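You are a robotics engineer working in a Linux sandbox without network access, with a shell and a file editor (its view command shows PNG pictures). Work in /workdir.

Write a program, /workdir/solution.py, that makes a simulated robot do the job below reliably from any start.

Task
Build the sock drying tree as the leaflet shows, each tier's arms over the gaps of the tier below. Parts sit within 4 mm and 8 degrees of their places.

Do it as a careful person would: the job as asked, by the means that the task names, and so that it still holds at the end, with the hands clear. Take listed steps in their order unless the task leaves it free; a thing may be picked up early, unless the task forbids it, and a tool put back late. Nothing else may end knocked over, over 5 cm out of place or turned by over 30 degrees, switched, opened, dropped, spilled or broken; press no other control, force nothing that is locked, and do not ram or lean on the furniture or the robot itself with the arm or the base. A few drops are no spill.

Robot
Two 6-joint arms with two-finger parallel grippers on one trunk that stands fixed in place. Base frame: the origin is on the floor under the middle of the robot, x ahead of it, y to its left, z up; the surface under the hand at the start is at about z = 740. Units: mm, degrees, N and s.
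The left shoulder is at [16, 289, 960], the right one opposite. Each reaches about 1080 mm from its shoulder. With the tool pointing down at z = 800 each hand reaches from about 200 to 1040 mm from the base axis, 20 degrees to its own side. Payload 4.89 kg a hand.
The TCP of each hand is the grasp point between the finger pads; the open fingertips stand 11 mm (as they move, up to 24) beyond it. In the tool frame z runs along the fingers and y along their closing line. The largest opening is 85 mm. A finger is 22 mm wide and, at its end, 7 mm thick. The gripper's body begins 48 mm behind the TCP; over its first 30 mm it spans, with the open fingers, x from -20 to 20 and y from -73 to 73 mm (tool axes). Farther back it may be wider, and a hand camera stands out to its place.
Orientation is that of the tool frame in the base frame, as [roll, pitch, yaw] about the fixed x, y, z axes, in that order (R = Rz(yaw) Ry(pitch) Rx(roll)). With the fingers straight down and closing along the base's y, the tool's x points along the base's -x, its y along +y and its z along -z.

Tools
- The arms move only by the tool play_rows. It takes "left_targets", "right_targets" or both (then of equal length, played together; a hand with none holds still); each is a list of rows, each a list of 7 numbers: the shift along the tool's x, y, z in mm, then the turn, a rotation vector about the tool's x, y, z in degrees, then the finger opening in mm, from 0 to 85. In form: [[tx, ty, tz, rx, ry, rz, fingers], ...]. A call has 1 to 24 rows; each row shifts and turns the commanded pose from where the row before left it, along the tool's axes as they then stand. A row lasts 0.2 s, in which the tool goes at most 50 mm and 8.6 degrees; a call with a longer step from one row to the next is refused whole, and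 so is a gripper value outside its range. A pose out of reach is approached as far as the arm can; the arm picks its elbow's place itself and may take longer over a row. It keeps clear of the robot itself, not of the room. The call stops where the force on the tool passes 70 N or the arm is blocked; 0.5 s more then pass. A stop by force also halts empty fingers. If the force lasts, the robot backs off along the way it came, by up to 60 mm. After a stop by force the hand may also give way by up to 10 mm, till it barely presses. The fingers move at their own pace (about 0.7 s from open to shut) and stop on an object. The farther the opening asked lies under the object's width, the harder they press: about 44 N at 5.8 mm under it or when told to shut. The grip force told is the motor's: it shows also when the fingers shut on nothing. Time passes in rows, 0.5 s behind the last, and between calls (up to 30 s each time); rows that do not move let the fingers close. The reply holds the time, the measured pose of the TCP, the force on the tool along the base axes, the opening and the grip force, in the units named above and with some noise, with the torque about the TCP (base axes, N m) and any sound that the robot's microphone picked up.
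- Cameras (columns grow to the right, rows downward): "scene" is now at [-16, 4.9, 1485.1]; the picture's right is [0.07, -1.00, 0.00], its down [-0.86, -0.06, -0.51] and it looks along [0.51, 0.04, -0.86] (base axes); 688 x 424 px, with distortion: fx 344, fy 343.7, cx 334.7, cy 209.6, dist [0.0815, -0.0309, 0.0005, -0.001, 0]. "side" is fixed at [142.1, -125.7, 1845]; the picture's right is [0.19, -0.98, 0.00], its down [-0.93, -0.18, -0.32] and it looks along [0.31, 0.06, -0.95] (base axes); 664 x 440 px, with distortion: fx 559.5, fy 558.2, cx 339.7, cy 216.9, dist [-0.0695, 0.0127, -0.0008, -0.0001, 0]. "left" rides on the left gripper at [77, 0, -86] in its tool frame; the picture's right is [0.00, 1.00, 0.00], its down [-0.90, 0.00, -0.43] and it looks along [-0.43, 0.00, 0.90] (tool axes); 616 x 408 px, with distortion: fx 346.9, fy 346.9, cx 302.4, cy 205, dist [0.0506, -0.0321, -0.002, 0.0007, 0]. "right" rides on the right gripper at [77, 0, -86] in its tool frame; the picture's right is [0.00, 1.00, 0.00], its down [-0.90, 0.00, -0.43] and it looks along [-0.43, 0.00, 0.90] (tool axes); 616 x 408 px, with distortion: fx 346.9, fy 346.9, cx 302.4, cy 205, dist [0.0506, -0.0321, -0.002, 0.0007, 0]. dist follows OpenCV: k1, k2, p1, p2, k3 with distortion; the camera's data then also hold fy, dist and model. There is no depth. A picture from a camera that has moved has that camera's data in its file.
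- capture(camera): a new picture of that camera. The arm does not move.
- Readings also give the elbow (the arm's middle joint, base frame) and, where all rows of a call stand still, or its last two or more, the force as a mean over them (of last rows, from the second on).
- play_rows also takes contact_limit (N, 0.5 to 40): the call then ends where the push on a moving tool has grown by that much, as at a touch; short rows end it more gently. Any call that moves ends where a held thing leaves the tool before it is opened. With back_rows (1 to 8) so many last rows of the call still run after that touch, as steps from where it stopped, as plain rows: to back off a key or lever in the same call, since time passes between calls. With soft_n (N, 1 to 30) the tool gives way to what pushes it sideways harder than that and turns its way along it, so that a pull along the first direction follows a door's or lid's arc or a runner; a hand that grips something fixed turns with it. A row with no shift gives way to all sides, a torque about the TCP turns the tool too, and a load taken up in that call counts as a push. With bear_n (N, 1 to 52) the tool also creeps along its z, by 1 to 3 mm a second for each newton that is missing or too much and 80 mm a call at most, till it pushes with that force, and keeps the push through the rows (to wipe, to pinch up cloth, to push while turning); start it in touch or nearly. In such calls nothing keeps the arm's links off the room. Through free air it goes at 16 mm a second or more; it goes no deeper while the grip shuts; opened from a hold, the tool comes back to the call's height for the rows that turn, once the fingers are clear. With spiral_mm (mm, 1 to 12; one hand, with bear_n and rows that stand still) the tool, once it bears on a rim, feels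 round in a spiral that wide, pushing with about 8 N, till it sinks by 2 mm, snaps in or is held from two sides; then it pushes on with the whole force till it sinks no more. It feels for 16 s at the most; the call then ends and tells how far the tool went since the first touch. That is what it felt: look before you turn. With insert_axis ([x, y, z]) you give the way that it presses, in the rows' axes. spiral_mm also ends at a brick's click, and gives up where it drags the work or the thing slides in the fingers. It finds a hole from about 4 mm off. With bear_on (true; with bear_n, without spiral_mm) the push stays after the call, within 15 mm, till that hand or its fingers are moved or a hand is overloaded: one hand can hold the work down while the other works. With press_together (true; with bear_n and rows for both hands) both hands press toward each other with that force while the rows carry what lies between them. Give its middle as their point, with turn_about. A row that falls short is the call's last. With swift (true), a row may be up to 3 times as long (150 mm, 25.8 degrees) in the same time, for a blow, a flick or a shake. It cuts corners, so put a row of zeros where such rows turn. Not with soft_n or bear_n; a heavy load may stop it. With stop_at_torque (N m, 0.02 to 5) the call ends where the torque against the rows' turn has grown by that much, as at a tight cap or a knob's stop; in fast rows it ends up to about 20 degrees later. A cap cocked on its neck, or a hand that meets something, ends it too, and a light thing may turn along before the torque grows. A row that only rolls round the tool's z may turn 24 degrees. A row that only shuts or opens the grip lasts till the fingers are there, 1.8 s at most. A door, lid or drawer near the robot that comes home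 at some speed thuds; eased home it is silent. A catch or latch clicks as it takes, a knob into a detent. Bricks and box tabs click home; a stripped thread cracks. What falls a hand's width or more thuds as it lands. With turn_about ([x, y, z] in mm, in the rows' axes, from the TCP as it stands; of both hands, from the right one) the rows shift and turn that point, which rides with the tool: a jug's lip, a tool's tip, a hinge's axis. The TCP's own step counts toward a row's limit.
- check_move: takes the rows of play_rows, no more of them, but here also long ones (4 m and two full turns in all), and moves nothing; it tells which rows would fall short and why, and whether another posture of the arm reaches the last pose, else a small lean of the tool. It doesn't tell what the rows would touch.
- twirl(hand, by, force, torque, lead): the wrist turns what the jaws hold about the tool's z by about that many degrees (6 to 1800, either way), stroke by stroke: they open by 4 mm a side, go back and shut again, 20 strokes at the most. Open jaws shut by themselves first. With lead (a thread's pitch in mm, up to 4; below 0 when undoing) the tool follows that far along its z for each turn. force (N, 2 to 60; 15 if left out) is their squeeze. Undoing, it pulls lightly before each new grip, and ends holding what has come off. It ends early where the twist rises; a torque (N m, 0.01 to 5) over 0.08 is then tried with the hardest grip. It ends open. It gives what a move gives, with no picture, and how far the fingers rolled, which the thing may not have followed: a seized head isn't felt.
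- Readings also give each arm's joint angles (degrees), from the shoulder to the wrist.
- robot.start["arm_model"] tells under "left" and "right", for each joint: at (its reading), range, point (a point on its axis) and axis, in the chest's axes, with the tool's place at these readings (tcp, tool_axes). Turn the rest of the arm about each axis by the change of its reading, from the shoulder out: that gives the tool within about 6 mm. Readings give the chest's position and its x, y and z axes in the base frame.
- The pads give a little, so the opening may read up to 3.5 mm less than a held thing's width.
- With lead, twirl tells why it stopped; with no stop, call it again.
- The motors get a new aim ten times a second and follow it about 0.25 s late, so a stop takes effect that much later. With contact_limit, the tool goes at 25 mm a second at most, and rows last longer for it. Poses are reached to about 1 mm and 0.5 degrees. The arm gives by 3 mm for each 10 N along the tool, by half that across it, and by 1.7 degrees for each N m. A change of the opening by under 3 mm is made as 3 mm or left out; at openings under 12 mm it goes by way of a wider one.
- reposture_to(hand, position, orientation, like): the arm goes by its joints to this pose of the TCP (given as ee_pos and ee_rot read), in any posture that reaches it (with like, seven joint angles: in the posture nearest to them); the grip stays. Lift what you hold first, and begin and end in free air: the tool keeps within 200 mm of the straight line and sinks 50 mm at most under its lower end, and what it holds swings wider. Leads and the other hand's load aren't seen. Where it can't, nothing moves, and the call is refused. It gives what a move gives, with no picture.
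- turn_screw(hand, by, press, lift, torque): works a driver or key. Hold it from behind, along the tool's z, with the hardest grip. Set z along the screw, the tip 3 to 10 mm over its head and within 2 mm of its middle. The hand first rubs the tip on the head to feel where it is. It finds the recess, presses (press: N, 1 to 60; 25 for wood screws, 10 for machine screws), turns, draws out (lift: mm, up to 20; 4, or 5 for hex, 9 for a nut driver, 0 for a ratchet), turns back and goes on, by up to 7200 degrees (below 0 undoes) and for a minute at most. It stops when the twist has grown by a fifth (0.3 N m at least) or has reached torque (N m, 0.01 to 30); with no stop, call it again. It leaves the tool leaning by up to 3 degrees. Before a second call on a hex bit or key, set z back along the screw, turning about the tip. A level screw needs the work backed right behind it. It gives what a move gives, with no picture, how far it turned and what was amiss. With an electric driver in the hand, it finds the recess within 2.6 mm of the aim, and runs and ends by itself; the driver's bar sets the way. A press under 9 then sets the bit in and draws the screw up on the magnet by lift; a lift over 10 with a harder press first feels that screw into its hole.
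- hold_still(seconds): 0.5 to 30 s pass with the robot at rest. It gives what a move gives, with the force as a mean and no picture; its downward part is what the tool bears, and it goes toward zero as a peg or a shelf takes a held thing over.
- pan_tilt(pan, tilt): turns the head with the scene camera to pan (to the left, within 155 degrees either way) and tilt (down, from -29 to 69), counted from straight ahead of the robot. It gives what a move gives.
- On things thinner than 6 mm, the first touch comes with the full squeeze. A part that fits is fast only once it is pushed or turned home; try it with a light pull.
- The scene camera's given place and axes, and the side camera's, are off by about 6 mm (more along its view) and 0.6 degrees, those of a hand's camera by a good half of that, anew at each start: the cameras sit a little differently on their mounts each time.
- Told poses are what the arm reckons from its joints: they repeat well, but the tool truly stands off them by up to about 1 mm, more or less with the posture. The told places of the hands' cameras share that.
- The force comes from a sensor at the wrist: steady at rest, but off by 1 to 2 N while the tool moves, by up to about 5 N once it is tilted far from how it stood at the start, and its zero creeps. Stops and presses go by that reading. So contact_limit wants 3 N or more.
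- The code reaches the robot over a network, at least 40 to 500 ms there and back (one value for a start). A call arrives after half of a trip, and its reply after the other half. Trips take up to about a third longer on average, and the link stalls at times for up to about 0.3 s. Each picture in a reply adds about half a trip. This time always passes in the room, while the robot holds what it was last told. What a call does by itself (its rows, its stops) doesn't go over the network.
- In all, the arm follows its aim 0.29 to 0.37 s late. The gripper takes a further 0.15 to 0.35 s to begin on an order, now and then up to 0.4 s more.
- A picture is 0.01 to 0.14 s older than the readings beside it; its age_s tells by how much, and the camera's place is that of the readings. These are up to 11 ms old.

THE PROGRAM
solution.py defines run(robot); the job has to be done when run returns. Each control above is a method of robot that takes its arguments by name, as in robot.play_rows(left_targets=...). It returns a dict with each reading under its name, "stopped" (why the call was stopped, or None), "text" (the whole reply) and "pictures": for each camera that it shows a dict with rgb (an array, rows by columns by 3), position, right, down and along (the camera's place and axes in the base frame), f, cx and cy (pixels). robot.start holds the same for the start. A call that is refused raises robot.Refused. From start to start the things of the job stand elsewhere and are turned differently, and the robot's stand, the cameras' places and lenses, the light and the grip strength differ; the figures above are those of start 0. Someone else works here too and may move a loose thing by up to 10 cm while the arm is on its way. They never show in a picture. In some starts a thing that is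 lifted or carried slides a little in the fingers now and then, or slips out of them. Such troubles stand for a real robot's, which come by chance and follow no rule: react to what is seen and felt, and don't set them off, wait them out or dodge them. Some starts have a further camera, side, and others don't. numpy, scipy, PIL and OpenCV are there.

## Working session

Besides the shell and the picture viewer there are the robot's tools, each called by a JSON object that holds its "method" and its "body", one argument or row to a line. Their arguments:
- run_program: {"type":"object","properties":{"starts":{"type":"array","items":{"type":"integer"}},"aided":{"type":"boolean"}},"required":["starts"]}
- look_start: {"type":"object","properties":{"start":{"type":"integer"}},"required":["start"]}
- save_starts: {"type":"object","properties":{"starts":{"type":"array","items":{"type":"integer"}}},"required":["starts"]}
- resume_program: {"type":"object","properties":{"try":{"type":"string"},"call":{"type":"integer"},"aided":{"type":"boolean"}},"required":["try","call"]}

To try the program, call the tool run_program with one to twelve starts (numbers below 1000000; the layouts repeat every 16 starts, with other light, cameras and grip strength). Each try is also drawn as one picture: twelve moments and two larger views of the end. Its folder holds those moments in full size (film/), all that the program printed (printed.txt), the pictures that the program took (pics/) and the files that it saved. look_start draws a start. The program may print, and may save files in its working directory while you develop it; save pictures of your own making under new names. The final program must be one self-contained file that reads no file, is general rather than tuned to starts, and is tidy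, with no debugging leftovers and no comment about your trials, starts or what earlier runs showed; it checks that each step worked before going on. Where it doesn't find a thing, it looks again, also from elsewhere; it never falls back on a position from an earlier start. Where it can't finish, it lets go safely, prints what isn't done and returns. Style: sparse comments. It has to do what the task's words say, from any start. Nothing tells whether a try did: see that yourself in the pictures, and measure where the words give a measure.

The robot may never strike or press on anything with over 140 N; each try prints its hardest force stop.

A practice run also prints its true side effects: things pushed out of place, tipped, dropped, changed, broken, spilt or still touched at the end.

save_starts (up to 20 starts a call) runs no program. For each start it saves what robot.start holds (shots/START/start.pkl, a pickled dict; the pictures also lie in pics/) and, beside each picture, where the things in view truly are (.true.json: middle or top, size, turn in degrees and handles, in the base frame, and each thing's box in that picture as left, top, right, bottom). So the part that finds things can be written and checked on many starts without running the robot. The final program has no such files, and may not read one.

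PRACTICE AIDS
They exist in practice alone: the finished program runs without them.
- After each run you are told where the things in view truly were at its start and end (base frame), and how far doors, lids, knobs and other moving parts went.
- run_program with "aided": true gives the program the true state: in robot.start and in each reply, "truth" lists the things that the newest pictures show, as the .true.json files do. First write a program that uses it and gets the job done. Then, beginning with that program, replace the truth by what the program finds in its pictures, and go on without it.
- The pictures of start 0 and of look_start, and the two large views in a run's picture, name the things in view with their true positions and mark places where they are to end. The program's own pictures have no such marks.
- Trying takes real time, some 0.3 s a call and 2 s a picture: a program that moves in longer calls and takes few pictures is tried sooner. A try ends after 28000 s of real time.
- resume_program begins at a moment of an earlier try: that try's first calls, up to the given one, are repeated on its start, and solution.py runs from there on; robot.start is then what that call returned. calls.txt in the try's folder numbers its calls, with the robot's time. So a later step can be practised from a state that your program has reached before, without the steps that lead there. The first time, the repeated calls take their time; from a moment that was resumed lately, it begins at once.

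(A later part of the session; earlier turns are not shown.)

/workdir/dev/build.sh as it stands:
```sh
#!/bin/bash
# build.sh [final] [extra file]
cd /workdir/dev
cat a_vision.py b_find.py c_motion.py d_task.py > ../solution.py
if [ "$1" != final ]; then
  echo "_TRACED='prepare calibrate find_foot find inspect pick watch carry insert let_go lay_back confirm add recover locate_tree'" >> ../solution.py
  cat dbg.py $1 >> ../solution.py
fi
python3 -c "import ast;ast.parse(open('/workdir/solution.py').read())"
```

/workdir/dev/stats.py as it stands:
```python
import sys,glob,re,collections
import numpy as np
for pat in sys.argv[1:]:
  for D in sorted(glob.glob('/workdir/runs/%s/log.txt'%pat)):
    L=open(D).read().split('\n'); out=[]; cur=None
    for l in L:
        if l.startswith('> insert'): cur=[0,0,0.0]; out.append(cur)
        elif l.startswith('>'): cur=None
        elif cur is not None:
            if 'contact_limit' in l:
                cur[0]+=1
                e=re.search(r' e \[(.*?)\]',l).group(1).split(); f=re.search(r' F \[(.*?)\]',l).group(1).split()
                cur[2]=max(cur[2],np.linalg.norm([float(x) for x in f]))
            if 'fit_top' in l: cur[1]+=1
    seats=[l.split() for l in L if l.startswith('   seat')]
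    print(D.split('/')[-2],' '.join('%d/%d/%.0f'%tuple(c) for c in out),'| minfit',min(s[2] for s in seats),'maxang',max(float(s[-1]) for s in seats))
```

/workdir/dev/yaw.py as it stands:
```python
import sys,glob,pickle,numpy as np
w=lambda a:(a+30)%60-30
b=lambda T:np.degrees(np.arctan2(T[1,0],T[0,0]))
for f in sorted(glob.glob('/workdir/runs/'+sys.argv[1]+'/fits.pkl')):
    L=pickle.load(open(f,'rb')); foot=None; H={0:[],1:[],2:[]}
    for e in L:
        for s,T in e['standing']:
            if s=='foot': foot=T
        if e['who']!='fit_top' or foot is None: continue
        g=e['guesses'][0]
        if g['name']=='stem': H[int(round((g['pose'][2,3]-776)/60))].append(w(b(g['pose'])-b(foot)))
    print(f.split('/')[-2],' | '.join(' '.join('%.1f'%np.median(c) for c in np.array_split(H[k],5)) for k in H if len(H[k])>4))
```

{"method": "run_program", "body": {
  "starts": [56,48,46,47,53,63]
}}

```text
start 56: the program ran to its end; ended at 763 s after 365 calls; force stops 0; side effects: none; picture: runs/034_start56/film.png
truly, at the start (base frame, mm): drying tree foot middle [385.0, 19.0, 758.0], turned -21.0 degrees; tree stem middle [496.0, 241.0, 784.0], turned -88.0 degrees; wooden arm middle [289.0, -272.0, 762.0], turned -180.0 degrees; wooden arm middle [322.0, -272.0, 762.0], turned 0.0 degrees; wooden arm middle [354.0, -272.0, 762.0], turned 0.0 degrees; tree stem middle [425.0, 349.0, 784.0], turned -48.0 degrees; wooden arm middle [386.0, -272.0, 762.0], turned 0.0 degrees; wooden arm middle [418.0, -271.0, 762.0], turned 0.0 degrees; wooden arm middle [449.0, -271.0, 762.0], turned -180.0 degrees; tree stem middle [313.0, 266.0, 784.0], turned -118.0 degrees; wooden arm middle [482.0, -271.0, 762.0], turned 0.0 degrees; wooden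 arm middle [514.0, -271.0, 762.0], turned 0.0 degrees; wooden arm middle [545.0, -271.0, 762.0], turned -180.0 degrees; wooden finial middle [317.0, 384.0, 767.0], turned -98.0 degrees; drying tree leaflet middle [771.0, 11.0, 873.0], turned -78.0 degrees; grey dowel tray middle [418.0, -273.0, 751.0], turned -90.0 degrees
truly, at the end (base frame, mm): drying tree foot middle [385.0, 19.0, 758.0], turned -21.0 degrees; tree stem middle [386.0, 12.0, 917.0], turned -81.0 degrees; wooden arm middle [396.0, -47.0, 955.0], turned 144.0 degrees; wooden arm middle [322.0, 43.0, 956.0], turned -20.0 degrees; wooden arm middle [438.0, 63.0, 955.0], turned -157.0 degrees; tree stem middle [393.0, 17.0, 857.0], turned -20.0 degrees; wooden arm middle [449.0, -4.0, 895.0], turned 143.0 degrees; wooden arm middle [333.0, -24.0, 895.0], turned 23.0 degrees; wooden arm middle [374.0, 87.0, 895.0], turned -97.0 degrees; tree stem middle [386.0, 11.0, 797.0], turned -81.0 degrees; wooden arm middle [396.0, -48.0, 835.0], turned 82.0 degrees; wooden arm middle [322.0, 44.0, 835.0], turned -38.0 degrees; wooden arm middle [438.0, 62.0, 835.0], turned -125.0 degrees; wooden finial middle [385.0, 20.0, 966.0], turned -100.0 degrees; grey stem tray middle [413.0, 306.0, 751.0], turned -98.0 degrees; grey dowel tray middle [422.0, -273.0, 751.0], turned -90.0 degrees
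The tree is built. @361
END t=763 calls=365 cpu=191 @365

start 48: the program ran to its end; ended at 763 s after 360 calls; force stops 0; side effects: none; picture: runs/034_start48/film.png
truly, at the start (base frame, mm): drying tree foot middle [413.0, 3.0, 758.0], turned 89.0 degrees; tree stem middle [481.0, 235.0, 784.0], turned -76.0 degrees; wooden arm middle [275.0, -251.0, 762.0], turned 177.0 degrees; wooden arm middle [308.0, -253.0, 762.0], turned -3.0 degrees; wooden arm middle [340.0, -254.0, 762.0], turned -3.0 degrees; tree stem middle [390.0, 327.0, 784.0], turned -36.0 degrees; wooden arm middle [372.0, -256.0, 762.0], turned -3.0 degrees; wooden arm middle [404.0, -257.0, 762.0], turned -3.0 degrees; wooden arm middle [434.0, -259.0, 762.0], turned 177.0 degrees; tree stem middle [298.0, 223.0, 784.0], turned -106.0 degrees; wooden arm middle [467.0, -261.0, 762.0], turned -3.0 degrees; wooden arm middle [499.0, -262.0, 762.0], turned -3.0 degrees; wooden arm middle [530.0, -264.0, 762.0], turned 177.0 degrees; wooden finial middle [278.0, 340.0, 767.0], turned -86.0 degrees; drying tree leaflet middle [768.0, 17.0, 873.0], turned -90.0 degrees; grey dowel tray middle [403.0, -259.0, 751.0], turned -93.0 degrees
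truly, at the end (base frame, mm): drying tree foot middle [413.0, 3.0, 758.0], turned 89.0 degrees; tree stem middle [420.0, -1.0, 917.0], turned -31.0 degrees; wooden arm middle [471.0, -32.0, 955.0], turned -168.0 degrees; wooden arm middle [353.0, -30.0, 955.0], turned 45.0 degrees; wooden arm middle [414.0, 70.0, 955.0], turned -95.0 degrees; tree stem middle [420.0, 7.0, 857.0], turned 29.0 degrees; wooden arm middle [473.0, 36.0, 895.0], turned -168.0 degrees; wooden arm middle [412.0, -65.0, 895.0], turned 72.0 degrees; wooden arm middle [355.0, 38.0, 895.0], turned -28.0 degrees; tree stem middle [420.0, -2.0, 797.0], turned -32.0 degrees; wooden arm middle [471.0, -33.0, 835.0], turned 131.0 degrees; wooden arm middle [353.0, -29.0, 835.0], turned 11.0 degrees; wooden arm middle [416.0, 71.0, 835.0], turned -76.0 degrees; wooden finial middle [413.0, 3.0, 966.0], turned -62.0 degrees; grey dowel tray middle [407.0, -259.0, 751.0], turned -93.0 degrees; grey stem tray middle [387.0, 282.0, 751.0], turned -86.0 degrees
The tree is built. @356
END t=763 calls=360 cpu=193 @360

start 46: the program ran to its end; ended at 869 s after 388 calls; force stops 0; side effects: none; picture: runs/034_start46/film.png
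truly, at the start (base frame, mm): drying tree foot middle [486.0, 84.0, 758.0], turned 63.0 degrees; tree stem middle [540.0, 332.0, 784.0], turned -76.0 degrees; wooden arm middle [325.0, -217.0, 762.0], turned -179.0 degrees; wooden arm middle [358.0, -217.0, 762.0], turned 1.0 degrees; wooden arm middle [390.0, -216.0, 762.0], turned 1.0 degrees; tree stem middle [449.0, 424.0, 784.0], turned -36.0 degrees; wooden arm middle [422.0, -216.0, 762.0], turned 1.0 degrees; wooden arm middle [454.0, -215.0, 762.0], turned 1.0 degrees; wooden arm middle [485.0, -215.0, 762.0], turned -179.0 degrees; tree stem middle [357.0, 320.0, 784.0], turned -106.0 degrees; wooden arm middle [518.0, -214.0, 762.0], turned 1.0 degrees; wooden arm middle [550.0, -213.0, 762.0], turned 1.0 degrees; wooden arm middle [581.0, -213.0, 762.0], turned -179.0 degrees; wooden finial middle [336.0, 437.0, 767.0], turned -86.0 degrees; drying tree leaflet middle [774.0, 4.0, 873.0], turned -93.0 degrees; grey dowel tray middle [454.0, -217.0, 751.0], turned -89.0 degrees
truly, at the end (base frame, mm): drying tree foot middle [486.0, 84.0, 758.0], turned 63.0 degrees; tree stem middle [491.0, 77.0, 917.0], turned -56.0 degrees; wooden arm middle [554.0, 89.0, 895.0], turned 170.0 degrees; wooden arm middle [524.0, 27.0, 835.0], turned 107.0 degrees; wooden arm middle [418.0, 80.0, 835.0], turned -13.0 degrees; tree stem middle [483.0, 77.0, 857.0], turned -116.0 degrees; wooden arm middle [516.0, 145.0, 835.0], turned -133.0 degrees; wooden arm middle [524.0, 28.0, 955.0], turned 107.0 degrees; wooden arm middle [418.0, 80.0, 955.0], turned -13.0 degrees; tree stem middle [491.0, 77.0, 797.0], turned -56.0 degrees; wooden arm middle [516.0, 145.0, 955.0], turned -133.0 degrees; wooden arm middle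 [457.0, 23.0, 895.0], turned 48.0 degrees; wooden arm middle [448.0, 140.0, 895.0], turned -72.0 degrees; wooden finial middle [486.0, 84.0, 966.0], turned -98.0 degrees; grey stem tray middle [446.0, 379.0, 751.0], turned -86.0 degrees; grey dowel tray middle [454.0, -217.0, 751.0], turned -89.0 degrees
The tree is built. @384
END t=869 calls=388 cpu=195 @388

start 47: the program ran to its end; ended at 735 s after 350 calls; force stops 0; side effects: none; picture: runs/034_start47/film.png
truly, at the start (base frame, mm): drying tree foot middle [603.0, 46.0, 758.0], turned -49.0 degrees; tree stem middle [752.0, 320.0, 784.0], turned -76.0 degrees; wooden arm middle [529.0, -288.0, 762.0], turned -177.0 degrees; wooden arm middle [562.0, -286.0, 762.0], turned 3.0 degrees; wooden arm middle [594.0, -285.0, 762.0], turned 3.0 degrees; tree stem middle [659.0, 411.0, 784.0], turned -36.0 degrees; wooden arm middle [626.0, -283.0, 762.0], turned 3.0 degrees; wooden arm middle [658.0, -281.0, 762.0], turned 3.0 degrees; wooden arm middle [689.0, -280.0, 762.0], turned -177.0 degrees; tree stem middle [568.0, 306.0, 784.0], turned -106.0 degrees; wooden arm middle [722.0, -278.0, 762.0], turned 3.0 degrees; wooden arm middle [754.0, -276.0, 762.0], turned 3.0 degrees; wooden arm middle [784.0, -275.0, 762.0], turned -177.0 degrees; wooden finial middle [547.0, 422.0, 767.0], turned -86.0 degrees; grey dowel tray middle [657.0, -283.0, 751.0], turned -87.0 degrees; grey stem tray middle [657.0, 365.0, 751.0], turned -86.0 degrees
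truly, at the end (base frame, mm): drying tree foot middle [603.0, 46.0, 758.0], turned -49.0 degrees; tree stem middle [601.0, 39.0, 917.0], turned -108.0 degrees; wooden arm middle [582.0, -18.0, 955.0], turned 88.0 degrees; wooden arm middle [558.0, 97.0, 955.0], turned -32.0 degrees; wooden arm middle [670.0, 61.0, 955.0], turned -152.0 degrees; tree stem middle [609.0, 40.0, 857.0], turned -48.0 degrees; wooden arm middle [648.0, -4.0, 895.0], turned 148.0 degrees; wooden arm middle [537.0, 33.0, 895.0], turned 28.0 degrees; wooden arm middle [625.0, 111.0, 895.0], turned -92.0 degrees; tree stem middle [600.0, 39.0, 797.0], turned -109.0 degrees; wooden arm middle [581.0, -18.0, 835.0], turned 87.0 degrees; wooden arm middle [559.0, 98.0, 835.0], turned -33.0 degrees; wooden arm middle [670.0, 59.0, 835.0], turned -153.0 degrees; wooden finial middle [604.0, 46.0, 966.0], turned -85.0 degrees; grey dowel tray middle [652.0, -284.0, 751.0], turned -87.0 degrees; grey stem tray middle [657.0, 365.0, 751.0], turned -86.0 degrees
The tree is built. @346
END t=735 calls=350 cpu=180 @350

start 53: the program ran to its end; ended at 859 s after 392 calls; force stops 0; side effects: none; picture: runs/034_start53/film.png
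truly, at the start (base frame, mm): drying tree foot middle [493.0, -57.0, 758.0], turned 75.0 degrees; tree stem middle [530.0, 209.0, 784.0], turned -76.0 degrees; wooden arm middle [331.0, -390.0, 762.0], turned -175.0 degrees; wooden arm middle [364.0, -387.0, 762.0], turned 5.0 degrees; wooden arm middle [395.0, -385.0, 762.0], turned 5.0 degrees; tree stem middle [438.0, 301.0, 784.0], turned -36.0 degrees; wooden arm middle [427.0, -382.0, 762.0], turned 5.0 degrees; wooden arm middle [459.0, -379.0, 762.0], turned 5.0 degrees; wooden arm middle [490.0, -376.0, 762.0], turned -175.0 degrees; tree stem middle [346.0, 198.0, 784.0], turned -106.0 degrees; wooden arm middle [523.0, -373.0, 762.0], turned 5.0 degrees; wooden arm middle [555.0, -370.0, 762.0], turned 5.0 degrees; wooden arm middle [586.0, -368.0, 762.0], turned -175.0 degrees; wooden finial middle [326.0, 314.0, 767.0], turned -86.0 degrees; drying tree leaflet middle [838.0, -14.0, 873.0], turned -108.0 degrees; grey dowel tray middle [459.0, -381.0, 751.0], turned -85.0 degrees
truly, at the end (base frame, mm): drying tree foot middle [534.0, 25.0, 758.0], turned 75.0 degrees; tree stem middle [539.0, 18.0, 917.0], turned -47.0 degrees; wooden arm middle [580.0, -25.0, 955.0], turned 150.0 degrees; wooden arm middle [468.0, 9.0, 955.0], turned -3.0 degrees; wooden arm middle [553.0, 90.0, 955.0], turned -123.0 degrees; tree stem middle [542.0, 26.0, 857.0], turned 13.0 degrees; wooden arm middle [600.0, 40.0, 895.0], turned 177.0 degrees; wooden arm middle [515.0, -41.0, 895.0], turned 57.0 degrees; wooden arm middle [487.0, 74.0, 895.0], turned -60.0 degrees; tree stem middle [540.0, 19.0, 797.0], turned -46.0 degrees; wooden arm middle [581.0, -24.0, 835.0], turned 118.0 degrees; wooden arm middle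 [468.0, 8.0, 835.0], turned -2.0 degrees; wooden arm middle [553.0, 90.0, 835.0], turned -89.0 degrees; wooden finial middle [534.0, 25.0, 966.0], turned -55.0 degrees; grey dowel tray middle [463.0, -380.0, 751.0], turned -85.0 degrees; grey stem tray middle [435.0, 256.0, 751.0], turned -86.0 degrees
Setback: the foot is not where it was. @17
The tree is built. @387
END t=858 calls=392 cpu=196 @392

start 63: the program ran to its end; ended at 859 s after 352 calls; force stops 0; side effects: none; picture: runs/034_start63/film.png
truly, at the start (base frame, mm): drying tree foot middle [603.0, 46.0, 758.0], turned -49.0 degrees; tree stem middle [752.0, 319.0, 784.0], turned -76.0 degrees; wooden arm middle [529.0, -288.0, 762.0], turned -177.0 degrees; wooden arm middle [562.0, -287.0, 762.0], turned 3.0 degrees; wooden arm middle [594.0, -285.0, 762.0], turned 3.0 degrees; tree stem middle [660.0, 410.0, 784.0], turned -36.0 degrees; wooden arm middle [626.0, -283.0, 762.0], turned 3.0 degrees; wooden arm middle [658.0, -282.0, 762.0], turned 3.0 degrees; wooden arm middle [688.0, -280.0, 762.0], turned -177.0 degrees; tree stem middle [568.0, 306.0, 784.0], turned -106.0 degrees; wooden arm middle [722.0, -278.0, 762.0], turned 3.0 degrees; wooden arm middle [753.0, -277.0, 762.0], turned 3.0 degrees; wooden arm middle [784.0, -275.0, 762.0], turned -177.0 degrees; wooden finial middle [547.0, 422.0, 767.0], turned -86.0 degrees; grey dowel tray middle [657.0, -284.0, 751.0], turned -87.0 degrees; grey stem tray middle [657.0, 365.0, 751.0], turned -86.0 degrees
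truly, at the end (base frame, mm): drying tree foot middle [603.0, 46.0, 758.0], turned -49.0 degrees; tree stem middle [600.0, 39.0, 917.0], turned -110.0 degrees; wooden arm middle [580.0, -17.0, 955.0], turned 86.0 degrees; wooden arm middle [560.0, 98.0, 955.0], turned -66.0 degrees; wooden arm middle [670.0, 58.0, 955.0], turned 174.0 degrees; tree stem middle [608.0, 40.0, 857.0], turned -50.0 degrees; wooden arm middle [646.0, -6.0, 895.0], turned 113.0 degrees; wooden arm middle [536.0, 35.0, 895.0], turned -7.0 degrees; wooden arm middle [627.0, 110.0, 895.0], turned -127.0 degrees; tree stem middle [600.0, 39.0, 797.0], turned -111.0 degrees; wooden arm middle [579.0, -17.0, 835.0], turned 53.0 degrees; wooden arm middle [560.0, 99.0, 835.0], turned -67.0 degrees; wooden arm middle [670.0, 57.0, 835.0], turned -154.0 degrees; wooden finial middle [604.0, 46.0, 966.0], turned -85.0 degrees; grey stem tray middle [657.0, 365.0, 751.0], turned -86.0 degrees; grey dowel tray middle [658.0, -284.0, 751.0], turned -87.0 degrees
The tree is built. @348
END t=859 calls=352 cpu=180 @352
```

```bash
cd /workdir/dev; python3 yaw.py '034_*'; echo; python3 stats.py '034_*' | tail -12; echo; python3 stats.py '028_*' | tail -12
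```

```text
034_start46 -0.5 -0.1 -0.1 -0.1 -0.0 | 0.0 -0.2 0.7 0.2 0.3 | -0.1 0.9 1.1 0.7 0.2
034_start47 -0.2 -0.8 -0.3 0.2 0.4 | 0.4 1.2 0.4 0.7 0.2 | 0.3 -0.1 0.2 1.0 1.0
034_start48 -0.4 0.0 -1.7 -1.0 -1.4 | -0.9 -1.0 -1.7 -0.2 -0.1 | -0.5 0.9 0.1 0.0 0.1
034_start53 -0.5 -0.5 -0.8 -0.7 0.5 | 0.8 0.0 0.5 0.4 0.3 | 0.1 -1.4 0.4 0.6 -0.4
034_start56 -0.1 -0.1 -0.5 -0.1 -0.1 | 0.2 1.4 -0.9 0.6 0.7 | -0.2 0.1 0.5 0.2 0.3
034_start63 0.6 -0.6 0.1 -1.0 -1.1 | -0.3 -0.0 0.4 -0.8 -1.1 | 0.4 -0.7 0.3 0.2 0.1

034_start46 1/1/0 1/2/4 1/2/5 1/2/4 1/1/3 1/1/5 1/1/3 2/2/3 1/1/1 4/4/3 2/2/2 2/2/2 1/1/3 | minfit 0.76 maxang 2.9
034_start47 1/1/1 1/1/4 1/1/5 1/1/3 1/1/0 1/1/4 1/1/3 1/1/5 1/1/1 1/1/4 1/1/2 1/1/5 1/1/2 | minfit 0.66 maxang 2.9
034_start48 1/2/1 1/1/3 1/1/3 1/1/4 1/1/1 1/1/2 1/1/3 1/1/1 1/1/1 2/2/3 1/1/1 2/2/2 1/1/3 | minfit 0.75 maxang 3.0
034_start53 1/1/1 1/1/4 1/1/4 1/1/4 1/1/0 1/1/3 1/1/3 1/1/3 1/2/3 4/4/3 1/1/3 1/2/2 1/1/1 | minfit 0.66 maxang 3.3
034_start56 1/1/0 1/1/4 1/1/5 1/1/1 1/1/1 1/1/2 2/2/1 1/1/4 1/1/2 2/2/3 2/2/4 1/1/6 1/1/1 | minfit 0.75 maxang 3.0
034_start63 1/1/2 1/1/2 1/1/2 1/1/3 1/1/0 2/2/2 1/1/2 1/1/1 1/1/1 1/1/1 1/1/2 1/1/3 1/1/2 | minfit 0.66 maxang 3.0

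028_start35 1/1/1 1/1/4 1/1/2 1/1/4 1/1/1 1/1/3 1/1/6 1/1/2 1/1/2 1/1/3 2/2/2 1/1/3 3/2/6 | minfit 0.74 maxang 2.9
028_start40 1/1/2 1/1/3 1/2/1 1/1/4 1/1/2 1/1/3 2/3/1 1/1/6 1/1/4 1/1/3 1/1/2 1/1/5 1/1/2 | minfit 0.70 maxang 3.6
028_start44 4/4/4 1/1/5 1/1/2 1/1/3 1/1/2 1/1/2 1/1/3 1/1/4 1/1/3 1/1/2 1/1/5 2/2/2 1/1/5 | minfit 0.70 maxang 2.9
028_start45 1/1/4 1/1/3 1/1/4 1/1/5 1/1/1 1/1/4 1/1/2 1/1/4 1/1/2 1/1/3 1/1/4 1/1/2 1/1/3 | minfit 0.72 maxang 2.9
028_start46 1/1/1 1/1/3 1/1/4 1/2/4 1/1/1 1/1/4 1/2/4 1/1/5 1/1/1 4/4/5 1/1/4 1/1/1 1/1/3 | minfit 0.71 maxang 2.6
028_start47 1/1/3 1/1/4 1/1/5 1/1/6 1/1/5 1/1/3 1/1/4 1/1/2 1/1/4 1/1/5 1/1/2 1/1/2 1/1/4 | minfit 0.61 maxang 2.9
028_start48 1/1/1 1/1/3 1/1/2 1/1/3 1/1/5 1/1/2 1/1/3 1/1/2 1/1/1 4/4/3 2/2/2 4/5/3 1/1/3 | minfit 0.74 maxang 2.8
028_start49 2/2/1 1/1/2 1/1/5 1/1/1 1/2/1 1/1/2 1/1/2 1/1/1 1/2/4 1/2/3 1/1/3 2/2/2 1/1/2 | minfit 0.73 maxang 2.9
028_start50 1/1/3 1/1/4 1/1/5 1/1/2 1/1/2 1/1/2 1/1/4 1/1/3 1/1/2 1/1/3 1/1/1 1/1/1 1/1/2 | minfit 0.69 maxang 2.8
028_start51 1/1/2 1/1/3 1/1/3 1/1/2 1/1/3 1/1/2 1/1/1 1/1/3 1/1/2 1/1/1 1/1/1 1/1/4 1/1/3 | minfit 0.77 maxang 2.9
028_start52 1/1/1 1/1/1 1/1/2 2/2/4 1/1/1 1/1/3 1/1/4 1/1/1 1/1/4 1/1/3 1/1/1 1/1/6 1/1/2 | minfit 0.73 maxang 2.9
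028_start53 1/1/3 1/1/5 1/1/1 1/1/2 1/1/2 1/1/4 1/1/1 1/1/1 1/1/1 2/2/3 1/1/2 1/2/5 1/1/4 | minfit 0.75 maxang 2.8
```

```bash
cd /workdir/dev; ./build.sh final; cp ../solution.py final_035.py; grep -c "DEV ONLY\|pickle\|open(" ../solution.py; md5sum ../solution.py
```

```text
0
2f35baa34314e66d9956c1b16e366e64  ../solution.py
```

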